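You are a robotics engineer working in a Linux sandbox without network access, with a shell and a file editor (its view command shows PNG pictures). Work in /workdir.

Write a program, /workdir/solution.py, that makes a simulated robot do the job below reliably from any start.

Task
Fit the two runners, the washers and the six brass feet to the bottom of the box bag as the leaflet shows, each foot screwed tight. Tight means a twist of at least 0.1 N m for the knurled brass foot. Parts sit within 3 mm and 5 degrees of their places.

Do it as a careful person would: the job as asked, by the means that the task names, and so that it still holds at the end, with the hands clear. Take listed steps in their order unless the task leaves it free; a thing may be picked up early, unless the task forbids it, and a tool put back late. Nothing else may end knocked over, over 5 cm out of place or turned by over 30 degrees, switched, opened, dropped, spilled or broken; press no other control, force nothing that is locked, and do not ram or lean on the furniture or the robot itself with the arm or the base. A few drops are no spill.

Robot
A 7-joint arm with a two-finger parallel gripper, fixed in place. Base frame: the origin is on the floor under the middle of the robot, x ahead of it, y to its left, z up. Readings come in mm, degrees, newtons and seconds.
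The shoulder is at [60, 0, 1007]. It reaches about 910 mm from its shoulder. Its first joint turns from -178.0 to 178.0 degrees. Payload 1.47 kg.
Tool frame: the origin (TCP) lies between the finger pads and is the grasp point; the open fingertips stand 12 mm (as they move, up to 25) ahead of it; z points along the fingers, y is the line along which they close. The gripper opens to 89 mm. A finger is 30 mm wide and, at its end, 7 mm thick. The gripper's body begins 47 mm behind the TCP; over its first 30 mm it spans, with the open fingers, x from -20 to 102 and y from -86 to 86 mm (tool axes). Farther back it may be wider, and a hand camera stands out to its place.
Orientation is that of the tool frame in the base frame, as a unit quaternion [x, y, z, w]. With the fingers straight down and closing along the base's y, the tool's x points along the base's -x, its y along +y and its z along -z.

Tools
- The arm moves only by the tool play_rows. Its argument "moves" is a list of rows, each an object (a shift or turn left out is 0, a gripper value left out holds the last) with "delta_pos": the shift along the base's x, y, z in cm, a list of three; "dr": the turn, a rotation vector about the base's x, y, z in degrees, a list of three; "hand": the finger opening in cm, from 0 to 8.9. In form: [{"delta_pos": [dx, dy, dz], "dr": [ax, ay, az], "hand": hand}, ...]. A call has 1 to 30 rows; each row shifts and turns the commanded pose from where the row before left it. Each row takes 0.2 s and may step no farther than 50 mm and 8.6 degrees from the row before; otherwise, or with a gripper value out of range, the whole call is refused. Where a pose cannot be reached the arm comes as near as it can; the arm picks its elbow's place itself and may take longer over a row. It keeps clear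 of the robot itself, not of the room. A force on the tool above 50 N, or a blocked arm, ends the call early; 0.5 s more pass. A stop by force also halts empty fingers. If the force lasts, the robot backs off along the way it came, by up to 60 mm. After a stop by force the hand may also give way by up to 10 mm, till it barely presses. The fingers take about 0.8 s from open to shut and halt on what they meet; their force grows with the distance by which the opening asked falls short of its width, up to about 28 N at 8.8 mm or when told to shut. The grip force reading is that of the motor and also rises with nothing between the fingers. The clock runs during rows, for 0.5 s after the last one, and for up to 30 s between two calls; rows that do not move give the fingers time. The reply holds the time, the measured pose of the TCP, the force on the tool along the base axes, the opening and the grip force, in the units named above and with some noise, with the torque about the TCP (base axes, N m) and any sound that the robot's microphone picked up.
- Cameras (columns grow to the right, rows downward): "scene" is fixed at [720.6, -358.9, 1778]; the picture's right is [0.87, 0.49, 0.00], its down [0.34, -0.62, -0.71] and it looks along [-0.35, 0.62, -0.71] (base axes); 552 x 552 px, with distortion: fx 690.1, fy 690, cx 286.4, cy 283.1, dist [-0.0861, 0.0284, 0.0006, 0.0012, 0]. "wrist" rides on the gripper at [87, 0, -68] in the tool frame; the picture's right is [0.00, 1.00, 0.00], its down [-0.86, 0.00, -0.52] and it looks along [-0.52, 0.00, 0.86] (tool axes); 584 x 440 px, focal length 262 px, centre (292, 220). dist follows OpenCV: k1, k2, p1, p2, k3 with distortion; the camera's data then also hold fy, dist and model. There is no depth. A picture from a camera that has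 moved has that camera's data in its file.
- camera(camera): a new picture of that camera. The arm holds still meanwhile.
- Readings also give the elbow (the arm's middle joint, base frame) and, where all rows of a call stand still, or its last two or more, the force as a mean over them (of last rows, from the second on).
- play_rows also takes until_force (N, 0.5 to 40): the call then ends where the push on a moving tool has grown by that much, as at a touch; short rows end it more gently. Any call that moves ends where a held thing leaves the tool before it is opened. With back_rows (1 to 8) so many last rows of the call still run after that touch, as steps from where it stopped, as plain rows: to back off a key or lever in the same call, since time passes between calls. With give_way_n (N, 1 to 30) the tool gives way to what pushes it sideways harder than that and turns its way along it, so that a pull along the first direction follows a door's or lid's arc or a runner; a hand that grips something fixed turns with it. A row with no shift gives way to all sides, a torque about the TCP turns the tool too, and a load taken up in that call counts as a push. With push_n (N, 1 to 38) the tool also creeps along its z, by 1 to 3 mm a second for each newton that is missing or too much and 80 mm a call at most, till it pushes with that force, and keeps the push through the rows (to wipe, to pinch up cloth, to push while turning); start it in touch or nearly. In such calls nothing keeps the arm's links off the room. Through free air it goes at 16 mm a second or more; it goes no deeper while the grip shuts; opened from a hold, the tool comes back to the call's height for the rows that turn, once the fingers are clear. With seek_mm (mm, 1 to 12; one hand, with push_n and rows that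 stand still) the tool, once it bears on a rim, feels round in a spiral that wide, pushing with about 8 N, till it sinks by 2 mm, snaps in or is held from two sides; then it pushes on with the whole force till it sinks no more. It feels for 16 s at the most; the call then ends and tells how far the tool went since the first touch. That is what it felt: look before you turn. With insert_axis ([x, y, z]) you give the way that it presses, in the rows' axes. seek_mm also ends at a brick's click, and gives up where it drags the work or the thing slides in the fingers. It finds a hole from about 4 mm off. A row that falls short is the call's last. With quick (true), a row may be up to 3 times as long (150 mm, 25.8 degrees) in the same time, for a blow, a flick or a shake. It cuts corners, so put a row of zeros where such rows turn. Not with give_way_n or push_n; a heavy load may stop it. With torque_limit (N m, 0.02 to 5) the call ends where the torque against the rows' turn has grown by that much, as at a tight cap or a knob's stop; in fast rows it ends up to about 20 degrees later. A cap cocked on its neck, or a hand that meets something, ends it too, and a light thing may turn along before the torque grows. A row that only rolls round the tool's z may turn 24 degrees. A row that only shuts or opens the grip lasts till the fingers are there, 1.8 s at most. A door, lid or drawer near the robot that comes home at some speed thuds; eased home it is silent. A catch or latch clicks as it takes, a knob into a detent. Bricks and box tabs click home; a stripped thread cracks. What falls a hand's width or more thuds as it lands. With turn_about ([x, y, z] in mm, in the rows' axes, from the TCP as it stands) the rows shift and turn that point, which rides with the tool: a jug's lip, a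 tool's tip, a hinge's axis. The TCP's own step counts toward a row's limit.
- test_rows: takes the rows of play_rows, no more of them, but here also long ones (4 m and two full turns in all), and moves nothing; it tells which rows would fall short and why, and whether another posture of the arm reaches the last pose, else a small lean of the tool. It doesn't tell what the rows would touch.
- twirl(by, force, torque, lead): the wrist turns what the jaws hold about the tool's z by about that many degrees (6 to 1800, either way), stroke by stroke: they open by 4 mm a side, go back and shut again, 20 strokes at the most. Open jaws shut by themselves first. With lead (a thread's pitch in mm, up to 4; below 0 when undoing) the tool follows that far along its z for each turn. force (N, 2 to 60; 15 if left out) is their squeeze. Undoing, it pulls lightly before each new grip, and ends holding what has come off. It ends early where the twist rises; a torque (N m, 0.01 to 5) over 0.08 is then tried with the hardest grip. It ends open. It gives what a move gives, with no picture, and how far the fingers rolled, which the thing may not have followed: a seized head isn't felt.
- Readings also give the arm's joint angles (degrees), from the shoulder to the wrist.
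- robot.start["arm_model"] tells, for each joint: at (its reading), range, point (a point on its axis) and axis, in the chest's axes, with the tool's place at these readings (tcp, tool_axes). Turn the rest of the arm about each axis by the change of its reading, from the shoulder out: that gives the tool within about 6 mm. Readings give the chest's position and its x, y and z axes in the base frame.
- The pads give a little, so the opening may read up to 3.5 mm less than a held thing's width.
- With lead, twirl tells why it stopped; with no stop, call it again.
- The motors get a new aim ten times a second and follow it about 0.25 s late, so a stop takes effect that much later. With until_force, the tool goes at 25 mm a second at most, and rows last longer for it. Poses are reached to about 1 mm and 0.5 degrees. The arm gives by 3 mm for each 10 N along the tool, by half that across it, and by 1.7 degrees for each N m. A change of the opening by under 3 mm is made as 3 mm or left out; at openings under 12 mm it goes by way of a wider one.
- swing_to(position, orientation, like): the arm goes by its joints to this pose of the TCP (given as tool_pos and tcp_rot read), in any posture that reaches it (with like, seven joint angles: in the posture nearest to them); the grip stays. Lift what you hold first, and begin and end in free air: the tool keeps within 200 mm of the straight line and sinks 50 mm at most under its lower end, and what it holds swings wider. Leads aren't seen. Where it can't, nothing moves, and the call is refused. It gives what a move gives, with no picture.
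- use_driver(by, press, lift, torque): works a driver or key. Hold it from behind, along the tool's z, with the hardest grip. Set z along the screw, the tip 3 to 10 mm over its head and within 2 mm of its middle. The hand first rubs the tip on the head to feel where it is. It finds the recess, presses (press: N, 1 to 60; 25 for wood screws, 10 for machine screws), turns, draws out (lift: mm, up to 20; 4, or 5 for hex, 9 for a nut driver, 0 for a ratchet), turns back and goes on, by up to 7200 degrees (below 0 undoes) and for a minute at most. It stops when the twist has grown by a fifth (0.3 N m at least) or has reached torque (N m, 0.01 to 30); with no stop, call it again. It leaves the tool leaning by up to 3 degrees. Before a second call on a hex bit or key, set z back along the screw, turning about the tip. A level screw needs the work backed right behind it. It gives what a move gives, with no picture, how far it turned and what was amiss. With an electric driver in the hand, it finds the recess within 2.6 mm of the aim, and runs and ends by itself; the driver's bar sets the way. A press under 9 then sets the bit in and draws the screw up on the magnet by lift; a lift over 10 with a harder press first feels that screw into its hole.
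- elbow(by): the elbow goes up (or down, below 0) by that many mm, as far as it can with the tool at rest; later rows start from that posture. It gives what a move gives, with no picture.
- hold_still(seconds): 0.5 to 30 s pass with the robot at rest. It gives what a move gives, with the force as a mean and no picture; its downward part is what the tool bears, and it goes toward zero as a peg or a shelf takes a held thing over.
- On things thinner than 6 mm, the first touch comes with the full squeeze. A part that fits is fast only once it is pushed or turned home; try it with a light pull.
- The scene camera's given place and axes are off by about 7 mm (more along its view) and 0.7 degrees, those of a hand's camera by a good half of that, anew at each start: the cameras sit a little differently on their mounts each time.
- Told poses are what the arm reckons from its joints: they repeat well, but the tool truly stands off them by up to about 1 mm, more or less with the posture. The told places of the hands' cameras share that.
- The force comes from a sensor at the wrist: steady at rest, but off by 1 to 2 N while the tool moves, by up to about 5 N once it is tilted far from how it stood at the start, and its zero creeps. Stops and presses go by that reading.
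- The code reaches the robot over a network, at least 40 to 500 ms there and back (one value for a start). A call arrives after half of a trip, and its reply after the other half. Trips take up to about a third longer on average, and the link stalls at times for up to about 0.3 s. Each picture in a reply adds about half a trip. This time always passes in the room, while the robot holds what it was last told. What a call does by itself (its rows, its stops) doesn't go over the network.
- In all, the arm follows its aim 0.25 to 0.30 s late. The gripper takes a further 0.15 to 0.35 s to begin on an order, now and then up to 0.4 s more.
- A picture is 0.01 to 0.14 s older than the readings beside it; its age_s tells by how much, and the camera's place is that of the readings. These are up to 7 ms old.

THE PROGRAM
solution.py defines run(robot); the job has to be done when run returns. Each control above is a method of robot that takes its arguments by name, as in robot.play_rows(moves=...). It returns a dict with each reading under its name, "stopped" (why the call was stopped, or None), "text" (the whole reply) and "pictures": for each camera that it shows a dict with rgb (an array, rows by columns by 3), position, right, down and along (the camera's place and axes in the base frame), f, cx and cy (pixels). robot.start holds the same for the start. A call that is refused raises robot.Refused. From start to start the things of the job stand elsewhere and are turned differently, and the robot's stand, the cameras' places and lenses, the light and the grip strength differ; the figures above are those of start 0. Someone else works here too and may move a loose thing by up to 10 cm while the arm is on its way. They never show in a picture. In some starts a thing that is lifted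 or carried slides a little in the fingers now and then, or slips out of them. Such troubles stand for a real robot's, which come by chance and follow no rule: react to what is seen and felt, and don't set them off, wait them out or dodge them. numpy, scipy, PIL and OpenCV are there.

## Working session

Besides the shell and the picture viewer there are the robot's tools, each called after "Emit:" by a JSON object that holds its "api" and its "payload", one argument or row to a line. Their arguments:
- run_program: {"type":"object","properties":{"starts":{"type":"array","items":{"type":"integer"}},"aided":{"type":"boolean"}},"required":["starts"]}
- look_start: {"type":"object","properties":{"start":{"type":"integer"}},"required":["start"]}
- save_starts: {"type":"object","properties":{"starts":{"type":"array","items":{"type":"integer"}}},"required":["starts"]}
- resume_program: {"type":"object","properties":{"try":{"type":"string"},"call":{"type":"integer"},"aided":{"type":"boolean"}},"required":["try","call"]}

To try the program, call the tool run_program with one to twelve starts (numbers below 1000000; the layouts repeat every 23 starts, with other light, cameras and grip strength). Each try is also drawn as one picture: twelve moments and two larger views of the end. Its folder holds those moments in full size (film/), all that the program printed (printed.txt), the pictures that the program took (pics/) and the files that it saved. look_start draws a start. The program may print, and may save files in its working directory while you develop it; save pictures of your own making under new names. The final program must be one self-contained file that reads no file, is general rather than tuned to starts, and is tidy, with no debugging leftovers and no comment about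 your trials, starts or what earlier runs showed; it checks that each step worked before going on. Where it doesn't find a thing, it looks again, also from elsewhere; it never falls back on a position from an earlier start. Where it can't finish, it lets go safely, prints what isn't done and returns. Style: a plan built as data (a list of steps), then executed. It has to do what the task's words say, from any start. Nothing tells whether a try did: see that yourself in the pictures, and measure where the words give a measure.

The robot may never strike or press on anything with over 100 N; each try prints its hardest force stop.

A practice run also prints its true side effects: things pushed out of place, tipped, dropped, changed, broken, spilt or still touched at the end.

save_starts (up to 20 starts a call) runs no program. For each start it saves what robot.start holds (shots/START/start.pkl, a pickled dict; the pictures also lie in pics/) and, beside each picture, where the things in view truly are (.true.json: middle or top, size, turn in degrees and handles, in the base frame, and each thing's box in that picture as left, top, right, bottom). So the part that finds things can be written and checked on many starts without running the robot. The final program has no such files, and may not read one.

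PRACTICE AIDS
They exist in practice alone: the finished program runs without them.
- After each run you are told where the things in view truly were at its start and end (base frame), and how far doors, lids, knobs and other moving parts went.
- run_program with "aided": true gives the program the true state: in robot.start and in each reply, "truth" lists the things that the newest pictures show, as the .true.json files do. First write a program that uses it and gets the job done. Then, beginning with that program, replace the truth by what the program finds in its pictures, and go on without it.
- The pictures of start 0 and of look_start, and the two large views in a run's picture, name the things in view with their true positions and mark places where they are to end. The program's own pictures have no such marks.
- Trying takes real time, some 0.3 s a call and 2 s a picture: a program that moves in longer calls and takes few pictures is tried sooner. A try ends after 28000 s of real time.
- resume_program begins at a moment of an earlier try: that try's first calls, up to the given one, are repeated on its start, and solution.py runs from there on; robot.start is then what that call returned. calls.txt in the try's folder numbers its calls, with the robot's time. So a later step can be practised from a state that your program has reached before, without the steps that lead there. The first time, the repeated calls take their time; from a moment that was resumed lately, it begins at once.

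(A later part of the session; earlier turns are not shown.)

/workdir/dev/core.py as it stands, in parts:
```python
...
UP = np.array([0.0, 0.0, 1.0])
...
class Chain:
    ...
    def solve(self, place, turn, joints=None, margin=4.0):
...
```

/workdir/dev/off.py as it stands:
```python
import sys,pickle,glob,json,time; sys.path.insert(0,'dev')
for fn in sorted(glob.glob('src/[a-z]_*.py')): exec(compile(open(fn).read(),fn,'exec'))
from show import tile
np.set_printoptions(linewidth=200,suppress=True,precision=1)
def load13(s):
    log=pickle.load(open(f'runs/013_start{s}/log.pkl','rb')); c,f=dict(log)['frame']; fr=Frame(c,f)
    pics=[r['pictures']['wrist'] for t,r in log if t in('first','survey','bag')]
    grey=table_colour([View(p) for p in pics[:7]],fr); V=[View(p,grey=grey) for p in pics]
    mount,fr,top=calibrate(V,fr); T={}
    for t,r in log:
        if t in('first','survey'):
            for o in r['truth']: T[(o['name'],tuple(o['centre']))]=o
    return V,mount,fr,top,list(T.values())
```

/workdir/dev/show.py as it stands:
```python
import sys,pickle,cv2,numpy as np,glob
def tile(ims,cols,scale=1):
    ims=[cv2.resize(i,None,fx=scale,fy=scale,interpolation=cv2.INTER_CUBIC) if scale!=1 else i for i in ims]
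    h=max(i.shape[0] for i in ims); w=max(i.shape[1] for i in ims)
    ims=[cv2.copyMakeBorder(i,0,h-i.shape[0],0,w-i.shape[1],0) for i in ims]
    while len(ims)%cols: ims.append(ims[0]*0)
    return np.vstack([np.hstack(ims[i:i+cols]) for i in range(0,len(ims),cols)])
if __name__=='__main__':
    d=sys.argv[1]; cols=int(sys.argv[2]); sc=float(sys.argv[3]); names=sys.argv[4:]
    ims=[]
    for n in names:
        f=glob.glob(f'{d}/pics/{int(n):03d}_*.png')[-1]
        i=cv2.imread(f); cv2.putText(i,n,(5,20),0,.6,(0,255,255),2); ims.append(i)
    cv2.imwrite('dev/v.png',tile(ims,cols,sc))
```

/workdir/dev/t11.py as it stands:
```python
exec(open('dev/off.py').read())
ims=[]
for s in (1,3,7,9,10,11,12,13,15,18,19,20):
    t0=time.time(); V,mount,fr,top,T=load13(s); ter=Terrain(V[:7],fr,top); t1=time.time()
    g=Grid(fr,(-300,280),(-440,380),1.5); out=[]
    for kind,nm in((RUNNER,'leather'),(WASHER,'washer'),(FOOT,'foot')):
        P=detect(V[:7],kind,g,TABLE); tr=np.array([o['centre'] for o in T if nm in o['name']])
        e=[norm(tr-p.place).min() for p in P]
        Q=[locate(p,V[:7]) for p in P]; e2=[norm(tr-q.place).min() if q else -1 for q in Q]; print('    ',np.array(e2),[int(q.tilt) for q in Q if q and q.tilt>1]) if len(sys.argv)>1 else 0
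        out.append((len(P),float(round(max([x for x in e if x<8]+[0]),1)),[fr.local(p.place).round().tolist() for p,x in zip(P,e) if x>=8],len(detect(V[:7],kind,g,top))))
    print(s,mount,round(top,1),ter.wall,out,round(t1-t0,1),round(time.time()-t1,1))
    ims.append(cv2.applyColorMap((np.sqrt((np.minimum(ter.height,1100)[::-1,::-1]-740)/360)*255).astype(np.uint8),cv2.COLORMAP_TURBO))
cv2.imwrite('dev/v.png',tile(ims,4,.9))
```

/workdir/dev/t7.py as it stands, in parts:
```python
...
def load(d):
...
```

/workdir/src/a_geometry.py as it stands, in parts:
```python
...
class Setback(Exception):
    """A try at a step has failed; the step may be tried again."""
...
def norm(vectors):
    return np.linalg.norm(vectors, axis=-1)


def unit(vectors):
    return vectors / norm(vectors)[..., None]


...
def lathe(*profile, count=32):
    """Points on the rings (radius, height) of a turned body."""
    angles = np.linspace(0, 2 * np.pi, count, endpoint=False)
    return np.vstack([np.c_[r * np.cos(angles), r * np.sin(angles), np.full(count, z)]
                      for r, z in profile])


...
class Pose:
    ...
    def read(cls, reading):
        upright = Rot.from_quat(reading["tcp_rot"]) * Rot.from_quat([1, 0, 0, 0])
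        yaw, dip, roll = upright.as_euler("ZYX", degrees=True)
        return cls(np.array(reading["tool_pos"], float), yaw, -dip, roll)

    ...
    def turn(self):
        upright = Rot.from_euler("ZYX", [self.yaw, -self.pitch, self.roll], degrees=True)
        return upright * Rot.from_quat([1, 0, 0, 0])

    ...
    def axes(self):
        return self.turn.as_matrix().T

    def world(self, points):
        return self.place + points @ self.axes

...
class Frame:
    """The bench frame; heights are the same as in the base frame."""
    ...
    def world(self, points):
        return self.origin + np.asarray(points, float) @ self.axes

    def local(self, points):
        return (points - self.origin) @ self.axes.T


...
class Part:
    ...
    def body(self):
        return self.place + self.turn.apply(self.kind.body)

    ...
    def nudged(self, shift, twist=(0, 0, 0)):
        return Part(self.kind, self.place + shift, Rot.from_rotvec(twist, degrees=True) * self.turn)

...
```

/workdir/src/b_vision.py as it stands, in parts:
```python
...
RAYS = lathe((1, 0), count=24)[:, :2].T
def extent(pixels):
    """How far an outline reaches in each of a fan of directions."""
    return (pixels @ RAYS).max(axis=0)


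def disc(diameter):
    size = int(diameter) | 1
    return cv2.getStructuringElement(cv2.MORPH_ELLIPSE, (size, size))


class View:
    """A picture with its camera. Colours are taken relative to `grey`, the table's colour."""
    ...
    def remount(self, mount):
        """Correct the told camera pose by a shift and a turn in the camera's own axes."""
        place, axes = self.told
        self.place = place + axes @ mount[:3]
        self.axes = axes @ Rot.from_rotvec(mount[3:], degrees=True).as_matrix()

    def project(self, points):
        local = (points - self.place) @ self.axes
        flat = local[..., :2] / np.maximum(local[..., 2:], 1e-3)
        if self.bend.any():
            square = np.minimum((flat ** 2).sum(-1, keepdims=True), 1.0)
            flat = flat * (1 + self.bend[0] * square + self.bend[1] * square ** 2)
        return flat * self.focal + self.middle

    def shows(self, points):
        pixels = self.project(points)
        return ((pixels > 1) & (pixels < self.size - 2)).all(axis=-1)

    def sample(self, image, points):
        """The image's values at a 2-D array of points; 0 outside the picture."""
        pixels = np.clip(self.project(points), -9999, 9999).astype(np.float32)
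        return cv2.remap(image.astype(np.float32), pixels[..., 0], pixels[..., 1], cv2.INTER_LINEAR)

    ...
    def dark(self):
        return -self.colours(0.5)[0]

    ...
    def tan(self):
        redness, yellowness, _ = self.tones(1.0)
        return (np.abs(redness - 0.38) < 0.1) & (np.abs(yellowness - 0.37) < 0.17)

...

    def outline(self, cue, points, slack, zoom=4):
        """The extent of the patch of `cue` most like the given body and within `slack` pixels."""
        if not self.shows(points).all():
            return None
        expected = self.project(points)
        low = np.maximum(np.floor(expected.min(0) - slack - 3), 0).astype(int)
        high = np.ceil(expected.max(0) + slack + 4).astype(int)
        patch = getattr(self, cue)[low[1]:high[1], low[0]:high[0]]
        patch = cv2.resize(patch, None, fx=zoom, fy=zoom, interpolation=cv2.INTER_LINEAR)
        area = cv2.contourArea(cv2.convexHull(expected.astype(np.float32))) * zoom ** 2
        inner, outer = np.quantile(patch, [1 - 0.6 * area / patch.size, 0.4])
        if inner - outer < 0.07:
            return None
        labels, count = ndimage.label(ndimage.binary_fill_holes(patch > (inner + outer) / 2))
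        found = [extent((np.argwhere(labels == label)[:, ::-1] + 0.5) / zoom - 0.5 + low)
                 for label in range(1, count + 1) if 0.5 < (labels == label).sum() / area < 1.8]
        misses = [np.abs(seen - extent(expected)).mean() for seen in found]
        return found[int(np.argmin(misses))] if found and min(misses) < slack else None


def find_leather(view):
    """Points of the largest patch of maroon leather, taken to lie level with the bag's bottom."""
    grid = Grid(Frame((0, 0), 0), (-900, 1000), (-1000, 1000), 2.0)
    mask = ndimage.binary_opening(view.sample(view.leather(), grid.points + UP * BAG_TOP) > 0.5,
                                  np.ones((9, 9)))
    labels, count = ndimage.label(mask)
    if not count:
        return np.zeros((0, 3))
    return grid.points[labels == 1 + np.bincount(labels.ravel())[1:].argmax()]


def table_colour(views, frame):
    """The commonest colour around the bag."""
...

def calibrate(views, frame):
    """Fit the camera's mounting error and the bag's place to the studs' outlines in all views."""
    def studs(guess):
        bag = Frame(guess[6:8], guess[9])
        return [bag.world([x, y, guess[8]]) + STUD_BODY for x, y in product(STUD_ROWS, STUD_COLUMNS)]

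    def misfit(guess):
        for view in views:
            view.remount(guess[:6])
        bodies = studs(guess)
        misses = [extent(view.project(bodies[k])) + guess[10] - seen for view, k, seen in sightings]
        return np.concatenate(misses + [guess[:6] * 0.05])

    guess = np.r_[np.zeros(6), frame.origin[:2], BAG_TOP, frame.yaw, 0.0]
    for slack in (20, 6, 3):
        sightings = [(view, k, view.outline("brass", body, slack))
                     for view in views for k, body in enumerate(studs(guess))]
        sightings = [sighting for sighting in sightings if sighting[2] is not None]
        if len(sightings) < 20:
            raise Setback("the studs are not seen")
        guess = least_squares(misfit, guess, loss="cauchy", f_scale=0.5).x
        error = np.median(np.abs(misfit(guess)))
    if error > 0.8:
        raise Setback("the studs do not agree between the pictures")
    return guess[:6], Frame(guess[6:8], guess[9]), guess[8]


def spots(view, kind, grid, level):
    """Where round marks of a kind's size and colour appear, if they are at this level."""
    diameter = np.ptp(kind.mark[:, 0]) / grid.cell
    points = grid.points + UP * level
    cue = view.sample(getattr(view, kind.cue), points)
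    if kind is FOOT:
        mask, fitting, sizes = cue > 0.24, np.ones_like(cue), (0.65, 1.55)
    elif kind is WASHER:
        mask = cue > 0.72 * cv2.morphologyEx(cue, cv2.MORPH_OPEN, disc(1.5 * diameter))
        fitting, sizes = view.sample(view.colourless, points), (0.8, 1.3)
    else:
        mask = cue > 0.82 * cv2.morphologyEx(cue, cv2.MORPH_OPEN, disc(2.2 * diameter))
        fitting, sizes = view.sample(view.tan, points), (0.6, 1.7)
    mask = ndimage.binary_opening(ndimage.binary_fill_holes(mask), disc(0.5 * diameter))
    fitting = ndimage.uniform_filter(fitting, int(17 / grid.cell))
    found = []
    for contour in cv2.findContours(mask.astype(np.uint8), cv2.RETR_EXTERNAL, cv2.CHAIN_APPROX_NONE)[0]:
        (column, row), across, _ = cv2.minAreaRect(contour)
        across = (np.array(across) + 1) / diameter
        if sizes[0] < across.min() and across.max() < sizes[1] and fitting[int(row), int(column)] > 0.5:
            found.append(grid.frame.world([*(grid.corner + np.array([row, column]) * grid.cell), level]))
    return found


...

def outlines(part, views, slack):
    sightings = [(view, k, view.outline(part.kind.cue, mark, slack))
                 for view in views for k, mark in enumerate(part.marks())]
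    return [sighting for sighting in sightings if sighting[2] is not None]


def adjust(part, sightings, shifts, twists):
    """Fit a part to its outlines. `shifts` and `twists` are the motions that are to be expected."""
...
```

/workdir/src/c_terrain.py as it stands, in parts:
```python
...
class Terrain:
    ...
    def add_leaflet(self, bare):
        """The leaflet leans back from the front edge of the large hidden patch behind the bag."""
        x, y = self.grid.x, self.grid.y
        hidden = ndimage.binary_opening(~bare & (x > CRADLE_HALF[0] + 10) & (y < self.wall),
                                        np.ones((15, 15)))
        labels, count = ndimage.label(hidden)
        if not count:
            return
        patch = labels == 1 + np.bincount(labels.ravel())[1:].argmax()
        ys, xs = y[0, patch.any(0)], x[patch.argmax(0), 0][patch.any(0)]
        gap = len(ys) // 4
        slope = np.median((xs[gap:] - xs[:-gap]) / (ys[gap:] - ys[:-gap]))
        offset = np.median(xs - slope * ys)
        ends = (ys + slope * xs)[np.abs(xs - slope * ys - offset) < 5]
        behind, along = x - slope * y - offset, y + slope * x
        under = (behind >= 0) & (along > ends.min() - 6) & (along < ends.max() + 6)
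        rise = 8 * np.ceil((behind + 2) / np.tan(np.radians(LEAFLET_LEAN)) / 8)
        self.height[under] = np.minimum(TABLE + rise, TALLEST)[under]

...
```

View /workdir/dev/v.png

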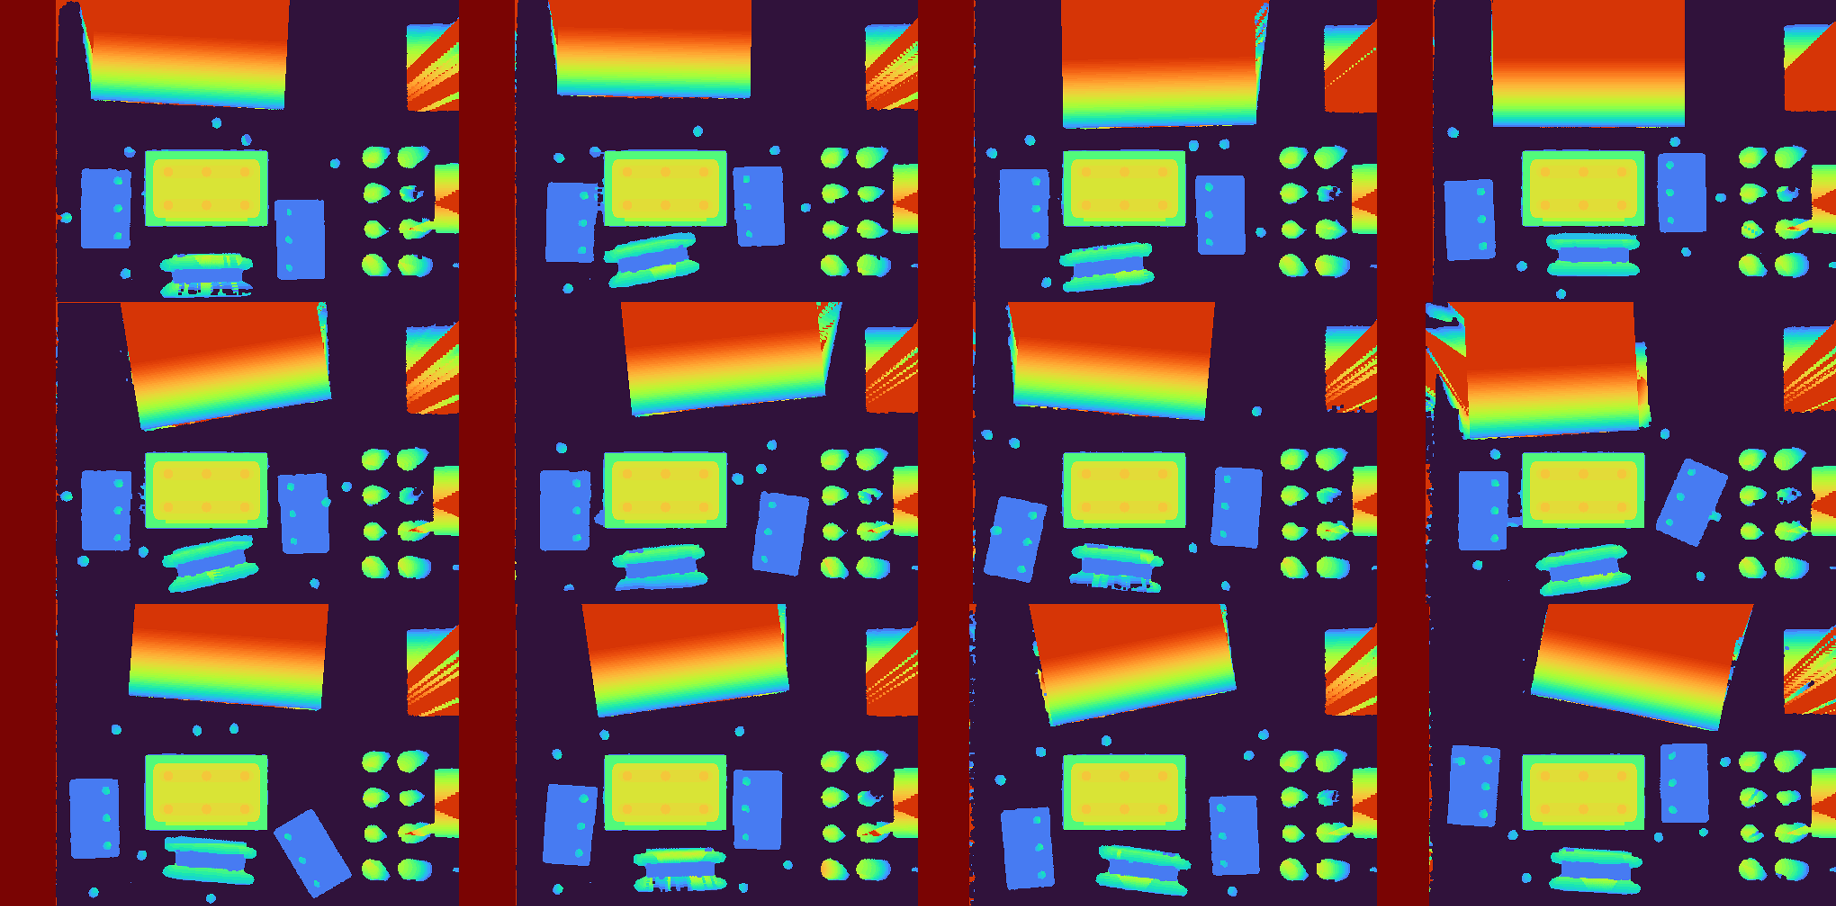

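```bash
cd /workdir; cat > dev/t13.py <<'E'
exec(open('dev/off.py').read())
ims=[]
def crop(v,part,cue,half=18,S=7):
    m=v.project(part.place).round().astype(int)
    if m.min()<half or m[0]>584-half or m[1]>440-half: return
    out=[]
    for im in (v.rgb[...,::-1].astype(np.uint8),cv2.applyColorMap(np.clip((getattr(v,cue)*(500 if cue=='brass' else 150)+(0 if cue=='brass' else 255)),0,255).astype(np.uint8),cv2.COLORMAP_TURBO)):
        c=cv2.resize(im[m[1]-half:m[1]+half,m[0]-half:m[0]+half],(252,252),interpolation=cv2.INTER_CUBIC); S=126/half
        h=cv2.convexHull(((v.project(part.body)-m+half+.5)*S).astype(np.int32)); cv2.polylines(c,[h],True,(255,255,255),1); out.append(c)
    ims.append(np.vstack(out))
V,mount,fr,top,T=load13(9)
W=[o for o in T if 'washer' in o['name']]; F=[o for o in T if 'foot' in o['name']]
for k in(1,2,3): crop(V[k],Part(WASHER,np.array(W[0]['centre'],float)),'dark')
for k in(1,2,3,6): crop(V[k],Part(FOOT,np.array(F[0]['centre'],float)-[0,0,.25]),'brass',14)
log=pickle.load(open(f'runs/003_start2/log.pkl','rb')); mount=np.array([-0.1,-1.8,-3.2,-0.38,-0.03,-0.31])
print([t for t,r in log])
ps=[r['pictures']['wrist'] for t,r in log if 'wrist' in r['pictures']]
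l6=pickle.load(open(f'runs/006_start2/log.pkl','rb')); grey=table_colour([View(r['pictures']['wrist']) for t,r in l6 if t=='survey'],Frame((655,176),0))
VV=[View(p,mount,grey) for p in ps]
for P,kind,n in(([547.8,-19.4,758],WASHER,3),([481.1,-102.07,746.75],FOOT,2),([532.5,52.3,746.75],FOOT,2)):
    c=sorted([v for v in VV if v.shows(np.array(P))],key=lambda v:norm(v.place-P))[:n]
    for v in c: crop(v,Part(kind,np.array(P)),kind.cue,int(262*19/((P-v.place)@v.axes[:,2])))
cv2.imwrite('dev/v.png',tile(ims,7,1))
E
python3 dev/t13.py
```

```text
['over', 'bag0', 'bag90', 'bag-90', 'bag-90low', 'bag0low', 'runner', 'runner2', 'washer', 'foot']
```

View /workdir/dev/v.png

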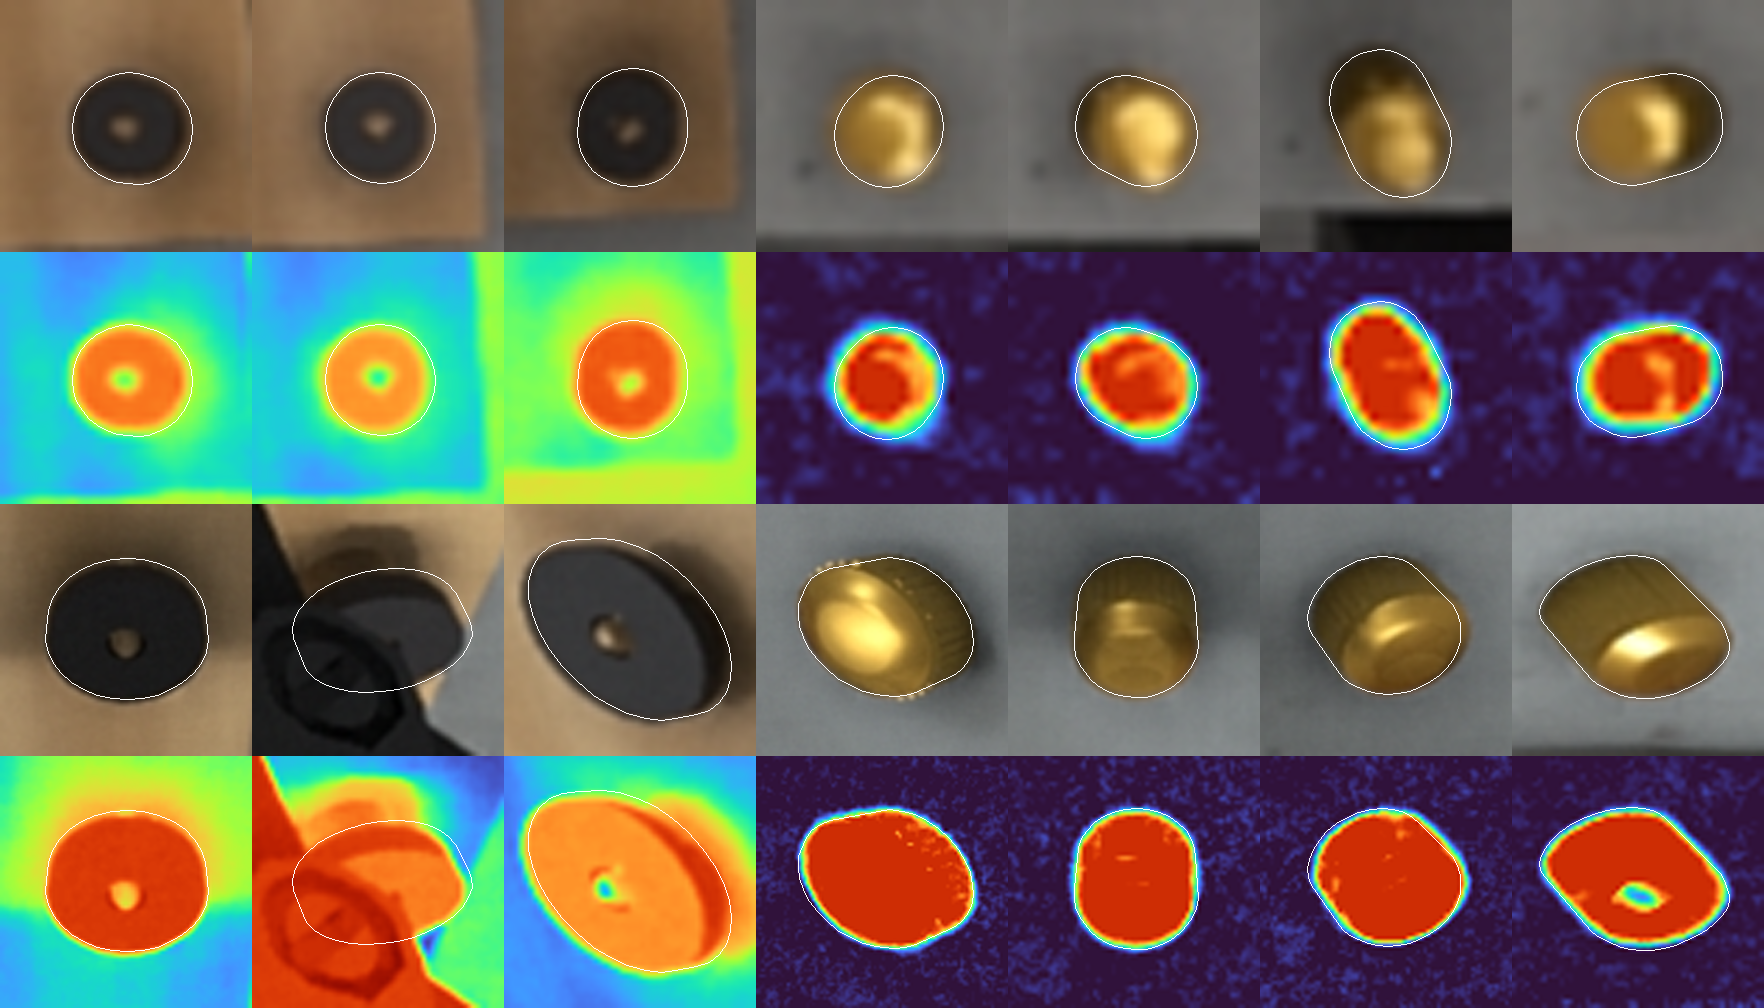

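```bash
cd /workdir; python3 - <<'E'
s=open('src/b_vision.py').read()
a=s.index("        found = [extent((np.argwhere"); b=s.index('def find_leather')
s=s[:a]+'''        found = [(np.argwhere(labels == label)[:, ::-1] + 0.5) / zoom - 0.5 + low
                 for label in range(1, count + 1) if 0.5 < (labels == label).sum() / area < 1.8]
        misses = [np.abs(extent(pixels) - extent(expected)).mean() for pixels in found]
        return self.sharpen(found[np.argmin(misses)]) if found and min(misses) < slack else None

    def sharpen(self, pixels):
        """The extent of a patch, with each side moved to the steepest change of colour near it."""
        reach = pixels @ RAYS
        outermost = reach > reach.max(axis=0) - 0.4
        rims = outermost.T @ pixels / outermost.sum(axis=0)[:, None]
        steps = np.arange(-3, 3.01, 0.25)
        lines = (rims[:, None] + steps[:, None] * RAYS.T[:, None]).astype(np.float32)
        colours = cv2.remap(cv2.GaussianBlur(self.rgb, (0, 0), 0.6), lines[..., 0], lines[..., 1],
                            cv2.INTER_CUBIC, borderMode=cv2.BORDER_REPLICATE)
        change = colours[:, steps > 1.2].mean(axis=1) - colours[:, steps < -1.2].mean(axis=1)
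        slopes = np.einsum("rsc,rc->rs", np.gradient(colours, axis=1), change)
        weights = np.maximum(slopes * np.exp(-steps ** 2 / 12), 1e-6) ** 3
        return (rims * RAYS.T).sum(axis=1) + weights @ steps / weights.sum(axis=1)


'''+s[b:]
open('src/b_vision.py','w').write(s)
s=open('src/c_terrain.py').read()
s=s.replace("under = (behind >= 0)","under = (behind > -6)").replace("rise = 8 * np.ceil((behind + 2) / np.tan(np.radians(LEAFLET_LEAN)) / 8)","rise = 8 * np.ceil(np.maximum(behind + 2, 0) / np.tan(np.radians(LEAFLET_LEAN)) / 8)")
open('src/c_terrain.py','w').write(s)
E
cat > dev/t14.py <<'E'
exec(open('dev/off.py').read())
np.set_printoptions(precision=2)
l6=pickle.load(open(f'runs/006_start2/log.pkl','rb')); ps=[r['pictures']['wrist'] for t,r in l6 if t in('survey','bag')]; fr=Frame((655,176),0)
grey=table_colour([View(p) for p in ps[:6]],fr); V=[View(p,grey=grey) for p in ps]; mount,fr,top=calibrate(V,fr); print(mount,fr.origin,top)
log=pickle.load(open(f'runs/003_start2/log.pkl','rb'))
V+=[View(r['pictures']['wrist'],mount,grey) for t,r in log if 'wrist' in r['pictures']]
for P in([481.1,-102.07,746.75],[532.5,52.3,746.75]):
    S=outlines(Part(FOOT,np.array(P)),[v for v in V if norm(v.place-P)<300],4)
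    f=lambda x:np.concatenate([extent(v.project(lathe((x[2],740),(x[2],x[3]),(x[4],x[5]),(3,x[6]))+[x[0],x[1],0]))-e for v,k,e in S])
    r=least_squares(f,[P[0],P[1],9,750,8,752.5,753.5],loss='soft_l1',f_scale=.3); print(len(S),r.x,np.abs(r.fun).mean())
P=[547.8,-19.4,758]; S=outlines(Part(WASHER,np.array(P)),[v for v in V if norm(v.place-P)<500],4)
f=lambda x:np.concatenate([extent(v.project(lathe((x[2],x[3]),(x[2],x[4]))+[x[0],x[1],0]))-e for v,k,e in S])
r=least_squares(f,[P[0],P[1],12,756,760],loss='soft_l1',f_scale=.3); print(len(S),r.x,np.abs(r.fun).mean())
E
python3 dev/t14.py; python3 dev/t11.py 1 | cut -c1-110
```

```text
[-0.06 -1.92 -2.71 -0.38 -0.05 -0.35] [653.75 174.62   0.  ] 862.3145179228518
2 [ 481.31 -102.09    9.36  739.65    8.86  750.37  753.5 ] 0.27388932967102114
4 [531.85  52.35   8.8  750.92   8.61 751.32 753.5 ] 0.726819926155683
7 [548.39 -19.41  11.27 747.76 761.56] 0.9303764694356174
     [2.2 1.6] []
     [ 2.2  2.5  2.7  4.3  2.6  4.1 -1. ] [10, 18, 16]
     [ 4.6  3.9  3.  -1.   3.   3.8] [180, 180, 180]
1 [ 0.   1.  -4.5  0.2  0.1 -0.7] 862.1 334.0 [(2, 2.3, [], 0), (7, 5.7, [[-194.0, 80.0, 751.0]], 0), (6, 3.2,
     [1.  1.4] []
     [2.1 3.2 3.2 3.5 3.2 2. ] [11, 14, 18, 12, 12]
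     [ 1.8  2.8  2.1  2.8 -1.   3.9] [169, 180, 180]
3 [ 3.7 -1.2 -4.4  0.3  0.4  0. ] 861.9 334.0 [(2, 1.1, [], 0), (6, 4.6, [], 0), (6, 6.0, [], 0)] 3.0 2.5
     [0.8 1.3] []
     [ 1.8  1.4 -1.   1.8  3.6  2.7] [19, 12]
     [2.5 4.3 2.3 1.9 5.7 2.3] [180, 169]
7 [ 2.7 -2.5  3.4  0.2  0.4 -0.3] 861.4 334.0 [(2, 1.0, [], 0), (6, 4.2, [], 0), (6, 4.5, [], 0)] 3.1 2.6
     [1.4 1.3] []
     [ 3.1  3.5  1.8  2.   3.2 -1.   2.3] [12, 15, 11]
     [4.6 1.9 2.6 2.  1.9 5.6] [180, 180]
9 [-3.8  0.7  2.9  0.1 -0.1  0.3] 862.1 334.0 [(2, 1.3, [], 0), (7, 6.1, [[-146.0, 60.0, 749.0]], 0), (6, 2.4,
     [1.2 1. ] []
     [ 3.2  2.6  3.2  3.3  3.2  3.3 -1. ] [15, 13, 13]
     [4.5 1.6 5.  2.1 2.4 0.9] [180, 164, 11]
10 [-0.8  0.8  5.3  0.3 -0.   0.1] 861.1 334.0 [(2, 1.3, [], 0), (7, 5.0, [[-141.0, -101.0, 765.0]], 1), (6, 3
     [1.4 1.5] []
     [ 3.6  3.   3.   4.9 -1.   4.6 -1. ] [15, 27, 24]
     [3.1 2.1 2.8 2.9 1.8 2.9] [180, 180, 180, 127, 10]
11 [ 2.4  3.2 -3.4  0.6 -0.4 -0.1] 862.0 334.0 [(2, 1.5, [], 0), (7, 5.0, [[-179.0, 90.0, 753.0]], 0), (6, 3.2
     [0.9 1.2] []
     [ 2.4 -1.   2.1  1.8  1.8 -1. ] [16]
     [1.9 6.1 6.9 2.3 2.9 5.8] [180, 180, 179, 180]
12 [ 3.2  3.5 -3.4  0.2 -0.  -0.1] 861.9 336.0 [(2, 1.3, [], 0), (6, 4.4, [], 0), (6, 3.9, [], 0)] 2.7 2.3
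     [0.8 0.7] []
     [ 3.   1.5  1.2  2.2  1.9  3.1 -1. ] [14, 16]
     [2.4 3.3 2.3 2.7 1.7 1.7] [180, 180, 90, 180]
13 [ 1.3 -1.9  1.6  0.4 -0.3 -0.3] 861.7 350.0 [(2, 0.8, [], 0), (7, 3.9, [[-188.0, 78.0, 754.0]], 0), (6, 2.8
     [0.6 0.5] [3]
     [ 1.1  1.4  3.6  1.7  4.1 -1. ] [23, 12, 28]
     [3.3 1.9 4.6 3.6 1.6 3. ] [180, 180, 180, 180]
15 [-1.7 -1.3  3.2 -0.2 -0.1 -0. ] 862.2 334.0 [(2, 0.7, [], 0), (6, 5.0, [[-146.0, 73.0, 754.0]], 0), (6, 1.8
     [0.5 0.9] []
     [ 1.6  3.2 -1.   2.2  2.8  1.5 -1. ] [18, 13, 18]
     [1.8 3.4 1.3 2.7 2.3 2.4] [180, 180]
18 [-0.9  2.9 -6.8 -0.1 -0.3  0.3] 861.9 332.0 [(2, 0.9, [], 0), (7, 3.7, [[-173.0, 48.0, 755.0]], 0), (6, 4.2
     [1.4 1.4] []
     [1.8 2.7 3.5 1.9 4.5 3.9] [11, 15, 19, 18]
     [1.7 5.1 3.9 4.7 2.5 3.3] [179, 180]
19 [ 2.2 -0.8  3.8  0.4 -0.3  0.1] 861.4 344.0 [(2, 1.2, [], 0), (6, 6.2, [], 0), (6, 3.9, [], 0)] 2.7 2.5
     [1.  0.8] []
     [3.  2.1 2.8 2.  2.9 2.4] [12, 12]
     [2.3 5.3 2.3 4.1 2.1 2.7] [180, 180, 13, 161]
20 [-1.3 -2.1  0.3  0.2 -0.1  0.2] 861.8 342.0 [(2, 1.0, [], 0), (6, 4.8, [], 0), (6, 3.3, [], 0)] 2.7 2.4
```

```bash
cd /workdir; cat > dev/t15.py <<'E'
exec(open('dev/off.py').read())
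np.set_printoptions(precision=2)
ims=[]
def crop(v,part,seen,half=14):
    m=v.project(part.place).round().astype(int)
    if m.min()<half or m[0]>584-half or m[1]>440-half: return
    c=cv2.resize(v.rgb[m[1]-half:m[1]+half,m[0]-half:m[0]+half,::-1].astype(np.uint8),(252,252),interpolation=cv2.INTER_CUBIC); S=126/half
    h=cv2.convexHull(((v.project(part.body)-m+half+.5)*S).astype(np.int32)); cv2.polylines(c,[h],True,(255,255,255),1)
    pts=np.array([np.linalg.solve(RAYS.T[[k,k-1]],seen[[k,k-1]]) for k in range(24)])
    cv2.polylines(c,[((pts-m+half+.5)*S).astype(np.int32)],True,(0,255,0),1); ims.append(c)
if __name__=='__main__':
  for s in(12,20):
    V,mount,fr,top,T=load13(s)
    W=[o for o in T if 'washer' in o['name']]; F=[o for o in T if 'foot' in o['name']]
    for kind,o in((WASHER,W[3]),(FOOT,F[3])):
        p=Part(kind,np.array(o['centre'],float)); S=outlines(p,V[:7],5); n=len(ims)
        for v,k,e in S: crop(v,p,e)
        while len(ims)%7: ims.append(ims[0]*0)
        q,err=adjust(p,S,10*np.eye(3),[]); print(q.place-p.place,err)
  cv2.imwrite('dev/v.png',tile(ims,7,1))
E
python3 dev/t15.py
```

```text
[-0.63  0.84 -1.64] 0.6448340290338676
[-1.06  1.36 -0.78] 0.6106654408921545
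[-0.28  1.16 -1.75] 0.14840198901363605
[-1.02  1.41 -1.54] 0.38891187901272367
```

View /workdir/dev/v.png

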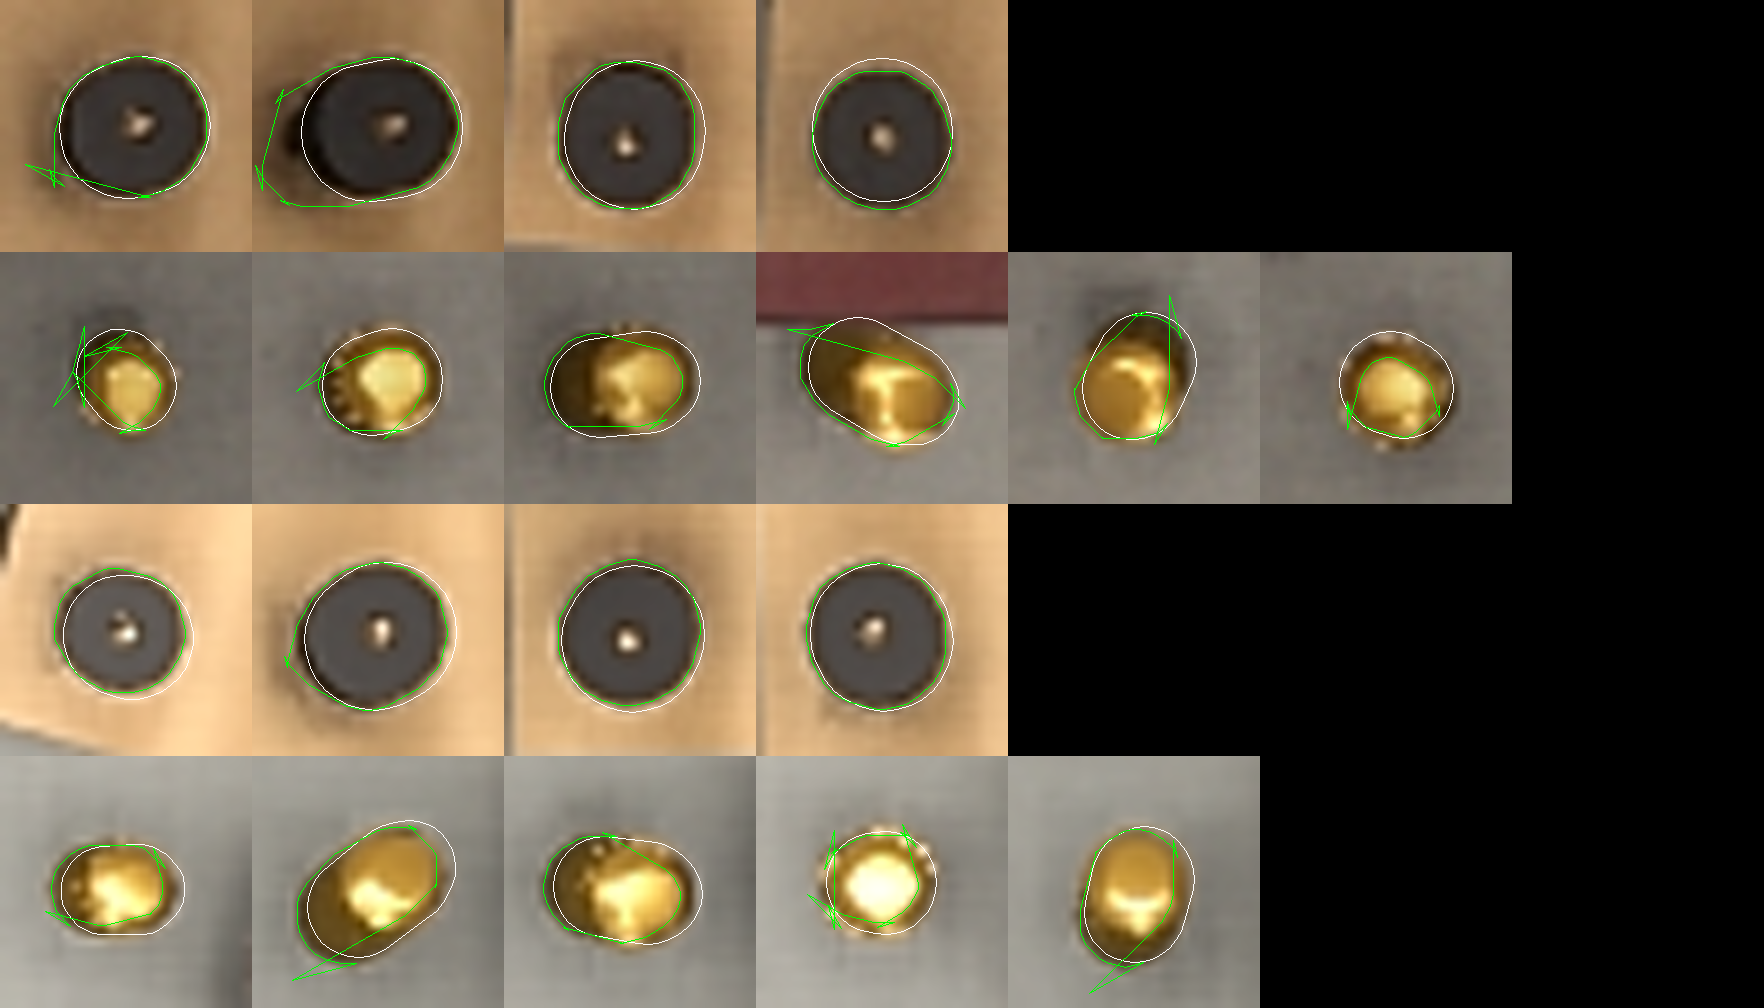

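```bash
cd /workdir; python3 - <<'E'
s=open('src/b_vision.py').read()
# drop support-function code
a=s.index("RAYS = "); b=s.index("def disc(")
s=s[:a]+'''@dataclass(frozen=True)
class Edges:
    """Points of a body's outline in one view, and the places where they were seen."""
    view: "View"
    points: np.ndarray
    normals: np.ndarray
    pixels: np.ndarray
    share: float

    def misses(self, points):
        return ((self.view.project(points) - self.pixels) * self.normals).sum(axis=1)


'''+s[b:]
a=s.index("    def outline(self"); b=s.index("def find_leather")
s=s[:a]+'''    def rim(self, body, count=36):
        """Evenly spaced points of a convex body's outline, with their outward normals."""
        pixels = self.project(body)
        corners = cv2.convexHull(pixels.astype(np.float32), returnPoints=False).ravel()
        corners = np.r_[corners, corners[0]]
        lengths = np.r_[0, np.cumsum(norm(np.diff(pixels[corners], axis=0)))]
        marks = (np.arange(count) + 0.5) / count * lengths[-1]
        points = np.column_stack([np.interp(marks, lengths, column) for column in body[corners].T])
        along = np.diff(pixels[corners], axis=0)[np.searchsorted(lengths, marks) - 1]
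        return points, unit(along[:, ::-1] * [1, -1])

    def edges(self, cue, body, slack):
        """Where `cue` falls off around a body that is up to `slack` pixels from its given place."""
        if not self.shows(body).all():
            return None
        points, normals = self.rim(body)
        image, pixels = getattr(self, cue), self.project(points)

        def fall(places):
            inner, outer = (cv2.remap(image, (places + step * normals).astype(np.float32), None,
                                      cv2.INTER_LINEAR) for step in (-0.8, 0.8))
            return inner - outer

        shifts = np.array(list(product(range(-slack, slack + 1), repeat=2)))
        fits = np.sqrt(np.maximum(fall(pixels + shifts[:, None]), 0)).mean(axis=1)
        pixels = pixels + shifts[fits.argmax()]
        steps = np.arange(-3, 3.01, 0.25)[:, None]
        falls = np.maximum(fall(pixels + steps[..., None] * normals), 1e-6)
        peaks = (falls * np.exp(-steps ** 2 / 16)).argmax(axis=0)
        weights = falls ** 3 * (np.abs(steps - steps[peaks, 0]) < 1.3)
        pixels = pixels + ((weights * steps).sum(axis=0) / weights.sum(axis=0))[:, None] * normals
        sharp = (falls.max(axis=0) > 0.08) & (np.abs(steps[peaks, 0]) < 2.9)
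        if sharp.mean() < 0.4:
            return None
        return Edges(self, points[sharp], normals[sharp], pixels[sharp], sharp.mean())


'''+s[b:]
s=s.replace("return -self.colours(0.5)[0]","red, _, blue = self.colours(0.5)\n        return 0.4 * blue - red")
s=s.replace('''    cue = view.sample(getattr(view, kind.cue), points)
''','''    cue = view.sample(view.brass if kind is FOOT else -view.colours(0.5)[0], points)
''')
a=s.index("def calibrate("); b=s.index("def spots(")
s=s[:a]+'''def calibrate(views, frame):
    """Fit the camera's mounting error and the bag's place to the studs' outlines in all views."""
    studs = [STUD_BODY + [x, y, 0] for x, y in product(STUD_ROWS, STUD_COLUMNS)]

    def misfit(guess):
        for view in views:
            view.remount(guess[:6])
        bag = Frame(guess[6:8], guess[9])
        misses = [edges.misses(bag.world(points + UP * guess[8])) + guess[10] for edges, points in seen]
        return np.concatenate(misses + [guess[:6] * 0.05])

    guess = np.r_[np.zeros(6), frame.origin[:2], BAG_TOP, frame.yaw, 0.0]
    for slack in (22, 6, 1):
        frame, top = Frame(guess[6:8], guess[9]), UP * guess[8]
        found = [view.edges("brass", frame.world(stud + top), slack) for view in views for stud in studs]
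        seen = [(edges, frame.local(edges.points) - top) for edges in found if edges]
        if len(seen) < 20:
            raise Setback("the studs are not seen")
        guess = least_squares(misfit, guess, loss="cauchy", f_scale=0.25 + slack / 4).x
        error = np.median(np.abs(misfit(guess)))
    if error > 0.7:
        raise Setback("the studs do not agree between the pictures")
    return guess[:6], Frame(guess[6:8], guess[9]), guess[8]


'''+s[b:]
a=s.index("def outlines(")
s=s[:a]+'''def adjust(part, views, shifts, twists=(), slacks=(6, 1)):
    """Fit a part to its edges; `shifts` and `twists` are the motions to be expected of it.

    Returns the part, the mean miss in pixels and the number of views that showed it.
    """
    shifts, twists = np.reshape(shifts, (-1, 3)), np.reshape(twists, (-1, 3))
    amounts = np.zeros(len(shifts) + len(twists) + 1)

    def moved(by):
        return part.nudged(by[:len(shifts)] @ shifts, by[len(shifts):-1] @ twists)

    def misfit(by):
        trial = moved(by)
        misses = [edges.misses(trial.place + trial.turn.apply(points)) for edges, points in seen]
        return np.r_[np.concatenate(misses) + by[-1] / 4, by]

    for slack in slacks:
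        fitted = moved(amounts)
        found = [view.edges(part.kind.cue, mark, slack) for view in views for mark in fitted.marks()]
        seen = [(edges, fitted.turn.inv().apply(edges.points - fitted.place)) for edges in found if edges]
        if not seen:
            return part, np.inf, 0
        amounts = least_squares(misfit, amounts, loss="soft_l1", f_scale=0.4, xtol=1e-3, ftol=1e-3).x
    error = np.minimum(np.abs(misfit(amounts)[:-len(amounts)]), 2).mean()
    share = np.mean([edges.share for edges, _ in seen])
    return moved(amounts), error + (1 - share), len({edges.view for edges, _ in seen})


def hole_contrast(foot, views):
    """How much darker than its surroundings the hole is, where the pose would put it in sight."""
    ring = foot.place + foot.turn.apply(np.vstack([lathe((r, FOOT.side[0]), count=8) for r in (1, 5)]))
    contrasts = []
    for view in views:
        if -foot.axis @ unit(view.place - foot.place) > 0.4:
            hole, face = np.median(view.sample(view.rgb[..., 0], ring.reshape(2, 8, 3)), axis=1)
            contrasts.append(1 - hole / max(face, 1))
    return np.mean(contrasts) if contrasts else None


def locate(part, views):
    """The part's exact pose from two or more views, or None if they do not show it there."""
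    anywhere = 10 * np.eye(3)
    part, _, count = adjust(part, views, anywhere, 10 * UP, slacks=(8,))
    if count < 2:
        return None
    guesses = [part]
    if part.kind is FOOT:
        attitudes = [(0, 0), (180, 0)] + [(90, yaw) for yaw in range(0, 360, 60)]
        guesses = [replace(part, turn=Rot.from_euler("yz", angles, degrees=True)) for angles in attitudes]
    fits = []
    for guess in guesses:
        fit, error, count = adjust(guess, views, anywhere, 20 * np.eye(3), slacks=(2, 1, 0))
        contrast = hole_contrast(fit, views) if part.kind is FOOT else None
        doubt = 0 if contrast is None else np.clip(0.3 - contrast, -0.2, 0.3)
        fits.append((error + doubt if count >= 2 else np.inf, fit))
    error, part = min(fits, key=lambda fit: fit[0])
    resting = 90 * round(part.tilt / 90)
    if abs(part.tilt - resting) < (4 if part.kind is RUNNER else 12):
        part = part.nudged(np.zeros(3), unit(np.cross(UP, part.axis) + 1e-9) * (resting - part.tilt))
        part = adjust(part, views, anywhere, 20 * UP, slacks=(1,))[0]
    return part if error < 1.0 else None


'''
open('src/b_vision.py','w').write(s)
E
cat > dev/t14.py <<'E'
exec(open('dev/off.py').read())
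np.set_printoptions(precision=2)
l6=pickle.load(open(f'runs/006_start2/log.pkl','rb')); ps=[r['pictures']['wrist'] for t,r in l6 if t in('survey','bag')]; fr=Frame((655,176),0)
grey=table_colour([View(p) for p in ps[:6]],fr); V=[View(p,grey=grey) for p in ps]; mount,fr,top=calibrate(V,fr); print(mount,fr.origin,top)
log=pickle.load(open(f'runs/003_start2/log.pkl','rb'))
V+=[View(r['pictures']['wrist'],mount,grey) for t,r in log if 'wrist' in r['pictures']]
for P in([481.1,-102.07,746.75],[532.5,52.3,746.75]):
    q=locate(Part(FOOT,np.array(P)),[v for v in V if norm(v.place-P)<300]); print(q.place,q.tilt)
P=[547.8,-19.4,758]; q=locate(Part(WASHER,np.array(P)),[v for v in V if norm(v.place-P)<500]); print(q.place,q.tilt)
E
python3 dev/t14.py; python3 dev/t11.py 1 | cut -c1-110
```

```text
[-0.21 -2.01 -3.03 -0.43  0.01 -0.29] [653.69 174.59   0.  ] 863.1495484532143
[ 481.21 -102.13  746.15] 0.0
[531.91  52.38 747.14] 0.0
[548.4  -19.81 758.11] 0.0
     [1.6 0.9] []
     [  1.7   1.6   1.8   2.1   1.6   1.7 144.2] [64]
     [0.9 1.9 1.4 1.4 1.1 1.3] [16]
1 [-0.2  0.9 -4.7  0.1  0.2 -0.6] 863.0 334.0 [(2, 1.5, [], 0), (7, 5.2, [[-194.0, 80.0, 752.0]], 0), (6, 2.7,
     [0.3 0.8] []
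     [1.1 1.3 0.8 0.8 1.2 0.7] []
     [0.7 0.2 1.2 2.5 0.5 1. ] [90, 180]
3 [ 3.4 -1.  -5.   0.3  0.6  0. ] 863.3 332.0 [(2, 0.8, [], 0), (6, 3.3, [], 0), (6, 7.8, [], 0)] 2.2 2.8
     [0.8 1.2] []
     [ 1.   1.5  1.8  1.8  1.2  1.7 -1. ] []
     [0.7 1.6 1.3 1.3 1.5 0.5] []
7 [ 2.4 -2.5  3.2  0.2  0.5 -0.2] 862.4 334.0 [(2, 1.2, [], 0), (7, 4.1, [[-163.0, -47.0, 748.0]], 0), (6, 2.9
     [0.6 0.5] []
     [ 1.4  1.4  1.2 -1.   1.5  1.6  1.5] []
     [0.4 0.9 0.8 1.3 0.5 1.8] [90, 16]
9 [-3.9  1.   2.5  0.1 -0.   0.3] 863.0 334.0 [(2, 0.7, [], 0), (7, 4.9, [[-146.0, 60.0, 749.0]], 0), (6, 1.8,
     [0.8 0.8] []
     [ 1.9  1.1  2.4  2.2  1.   1.6 -1. ] []
     [0.8 0.6 2.8 1.  1.2 1.7] [90]
10 [-1.   1.1  4.7  0.3  0.   0.2] 862.1 334.0 [(2, 0.8, [], 0), (7, 4.8, [[-141.0, -101.0, 765.0]], 0), (6, 2
     [0.8 1. ] []
     [  2.3   1.6   2.2   0.9   0.8   1.1 128. ] [67]
     [1.5 0.7 1.6 1.4 0.8 3.2] [15, 13, 12, 90]
11 [ 2.1  3.  -3.6  0.6 -0.3 -0. ] 862.8 334.0 [(2, 1.2, [], 0), (7, 4.7, [[-180.0, 90.0, 752.0]], 0), (6, 3.0
     [1.  1.1] []
     [2.3 1.7 0.6 0.9 1.  1.5] []
     [1.2 1.6 3.4 1.5 4.1 2.3] [89, 90, 89]
12 [ 2.9  3.5 -3.8  0.1  0.1 -0. ] 862.7 334.0 [(2, 1.5, [], 0), (6, 3.9, [], 0), (6, 4.3, [], 0)] 2.1 2.5
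     [0.5 0.5] []
     [0.9 0.5 0.6 1.  1.3 0.8] []
     [1.5 0.7 1.7 1.5 1.1 1.4] [90]
13 [ 1.  -1.4  0.6  0.5 -0.2 -0.3] 863.4 350.0 [(2, 0.6, [], 0), (6, 2.4, [], 0), (6, 1.8, [], 0)] 2.2 2.8
     [0.1 0.2] []
     [0.8 0.7 0.6 0.4 0.8] []
     [0.3 0.3 0.6 2.4 0.7 0.9] [180]
15 [-1.9 -1.2  2.8 -0.2 -0.  -0. ] 863.5 334.0 [(2, 0.1, [], 0), (5, 4.5, [], 0), (6, 2.0, [], 0)] 2.4 2.9
     [0.3 0.6] []
     [1.1 0.7 0.4 1.  0.9 0.5] []
     [0.8 1.1 1.3 1.  0.4 3.1] [180]
18 [-1.1  3.2 -7.3 -0.1 -0.2  0.3] 863.3 332.0 [(2, 0.9, [], 0), (6, 3.1, [], 0), (6, 3.2, [], 0)] 2.3 2.8
     [0.6 0.9] []
     [1.2 1.3 1.2 1.3 1.3 0.8] []
     [0.9 1.  0.8 2.8 0.8 0.5] [89]
19 [ 1.9 -0.2  3.1  0.4 -0.2  0.1] 863.1 344.0 [(2, 1.1, [], 0), (6, 5.7, [], 1), (6, 2.7, [], 0)] 2.1 2.8
     [0.7 0.6] []
     [0.9 0.8 0.4 1.4 1.7 0.8] []
     [0.5 0.7 0.8 0.9 1.1 1.1] [180]
20 [-1.4 -1.6 -0.6  0.3 -0.1  0.3] 863.4 342.0 [(2, 0.8, [], 0), (6, 4.2, [], 0), (6, 2.0, [], 0)] 2.2 3.0
```

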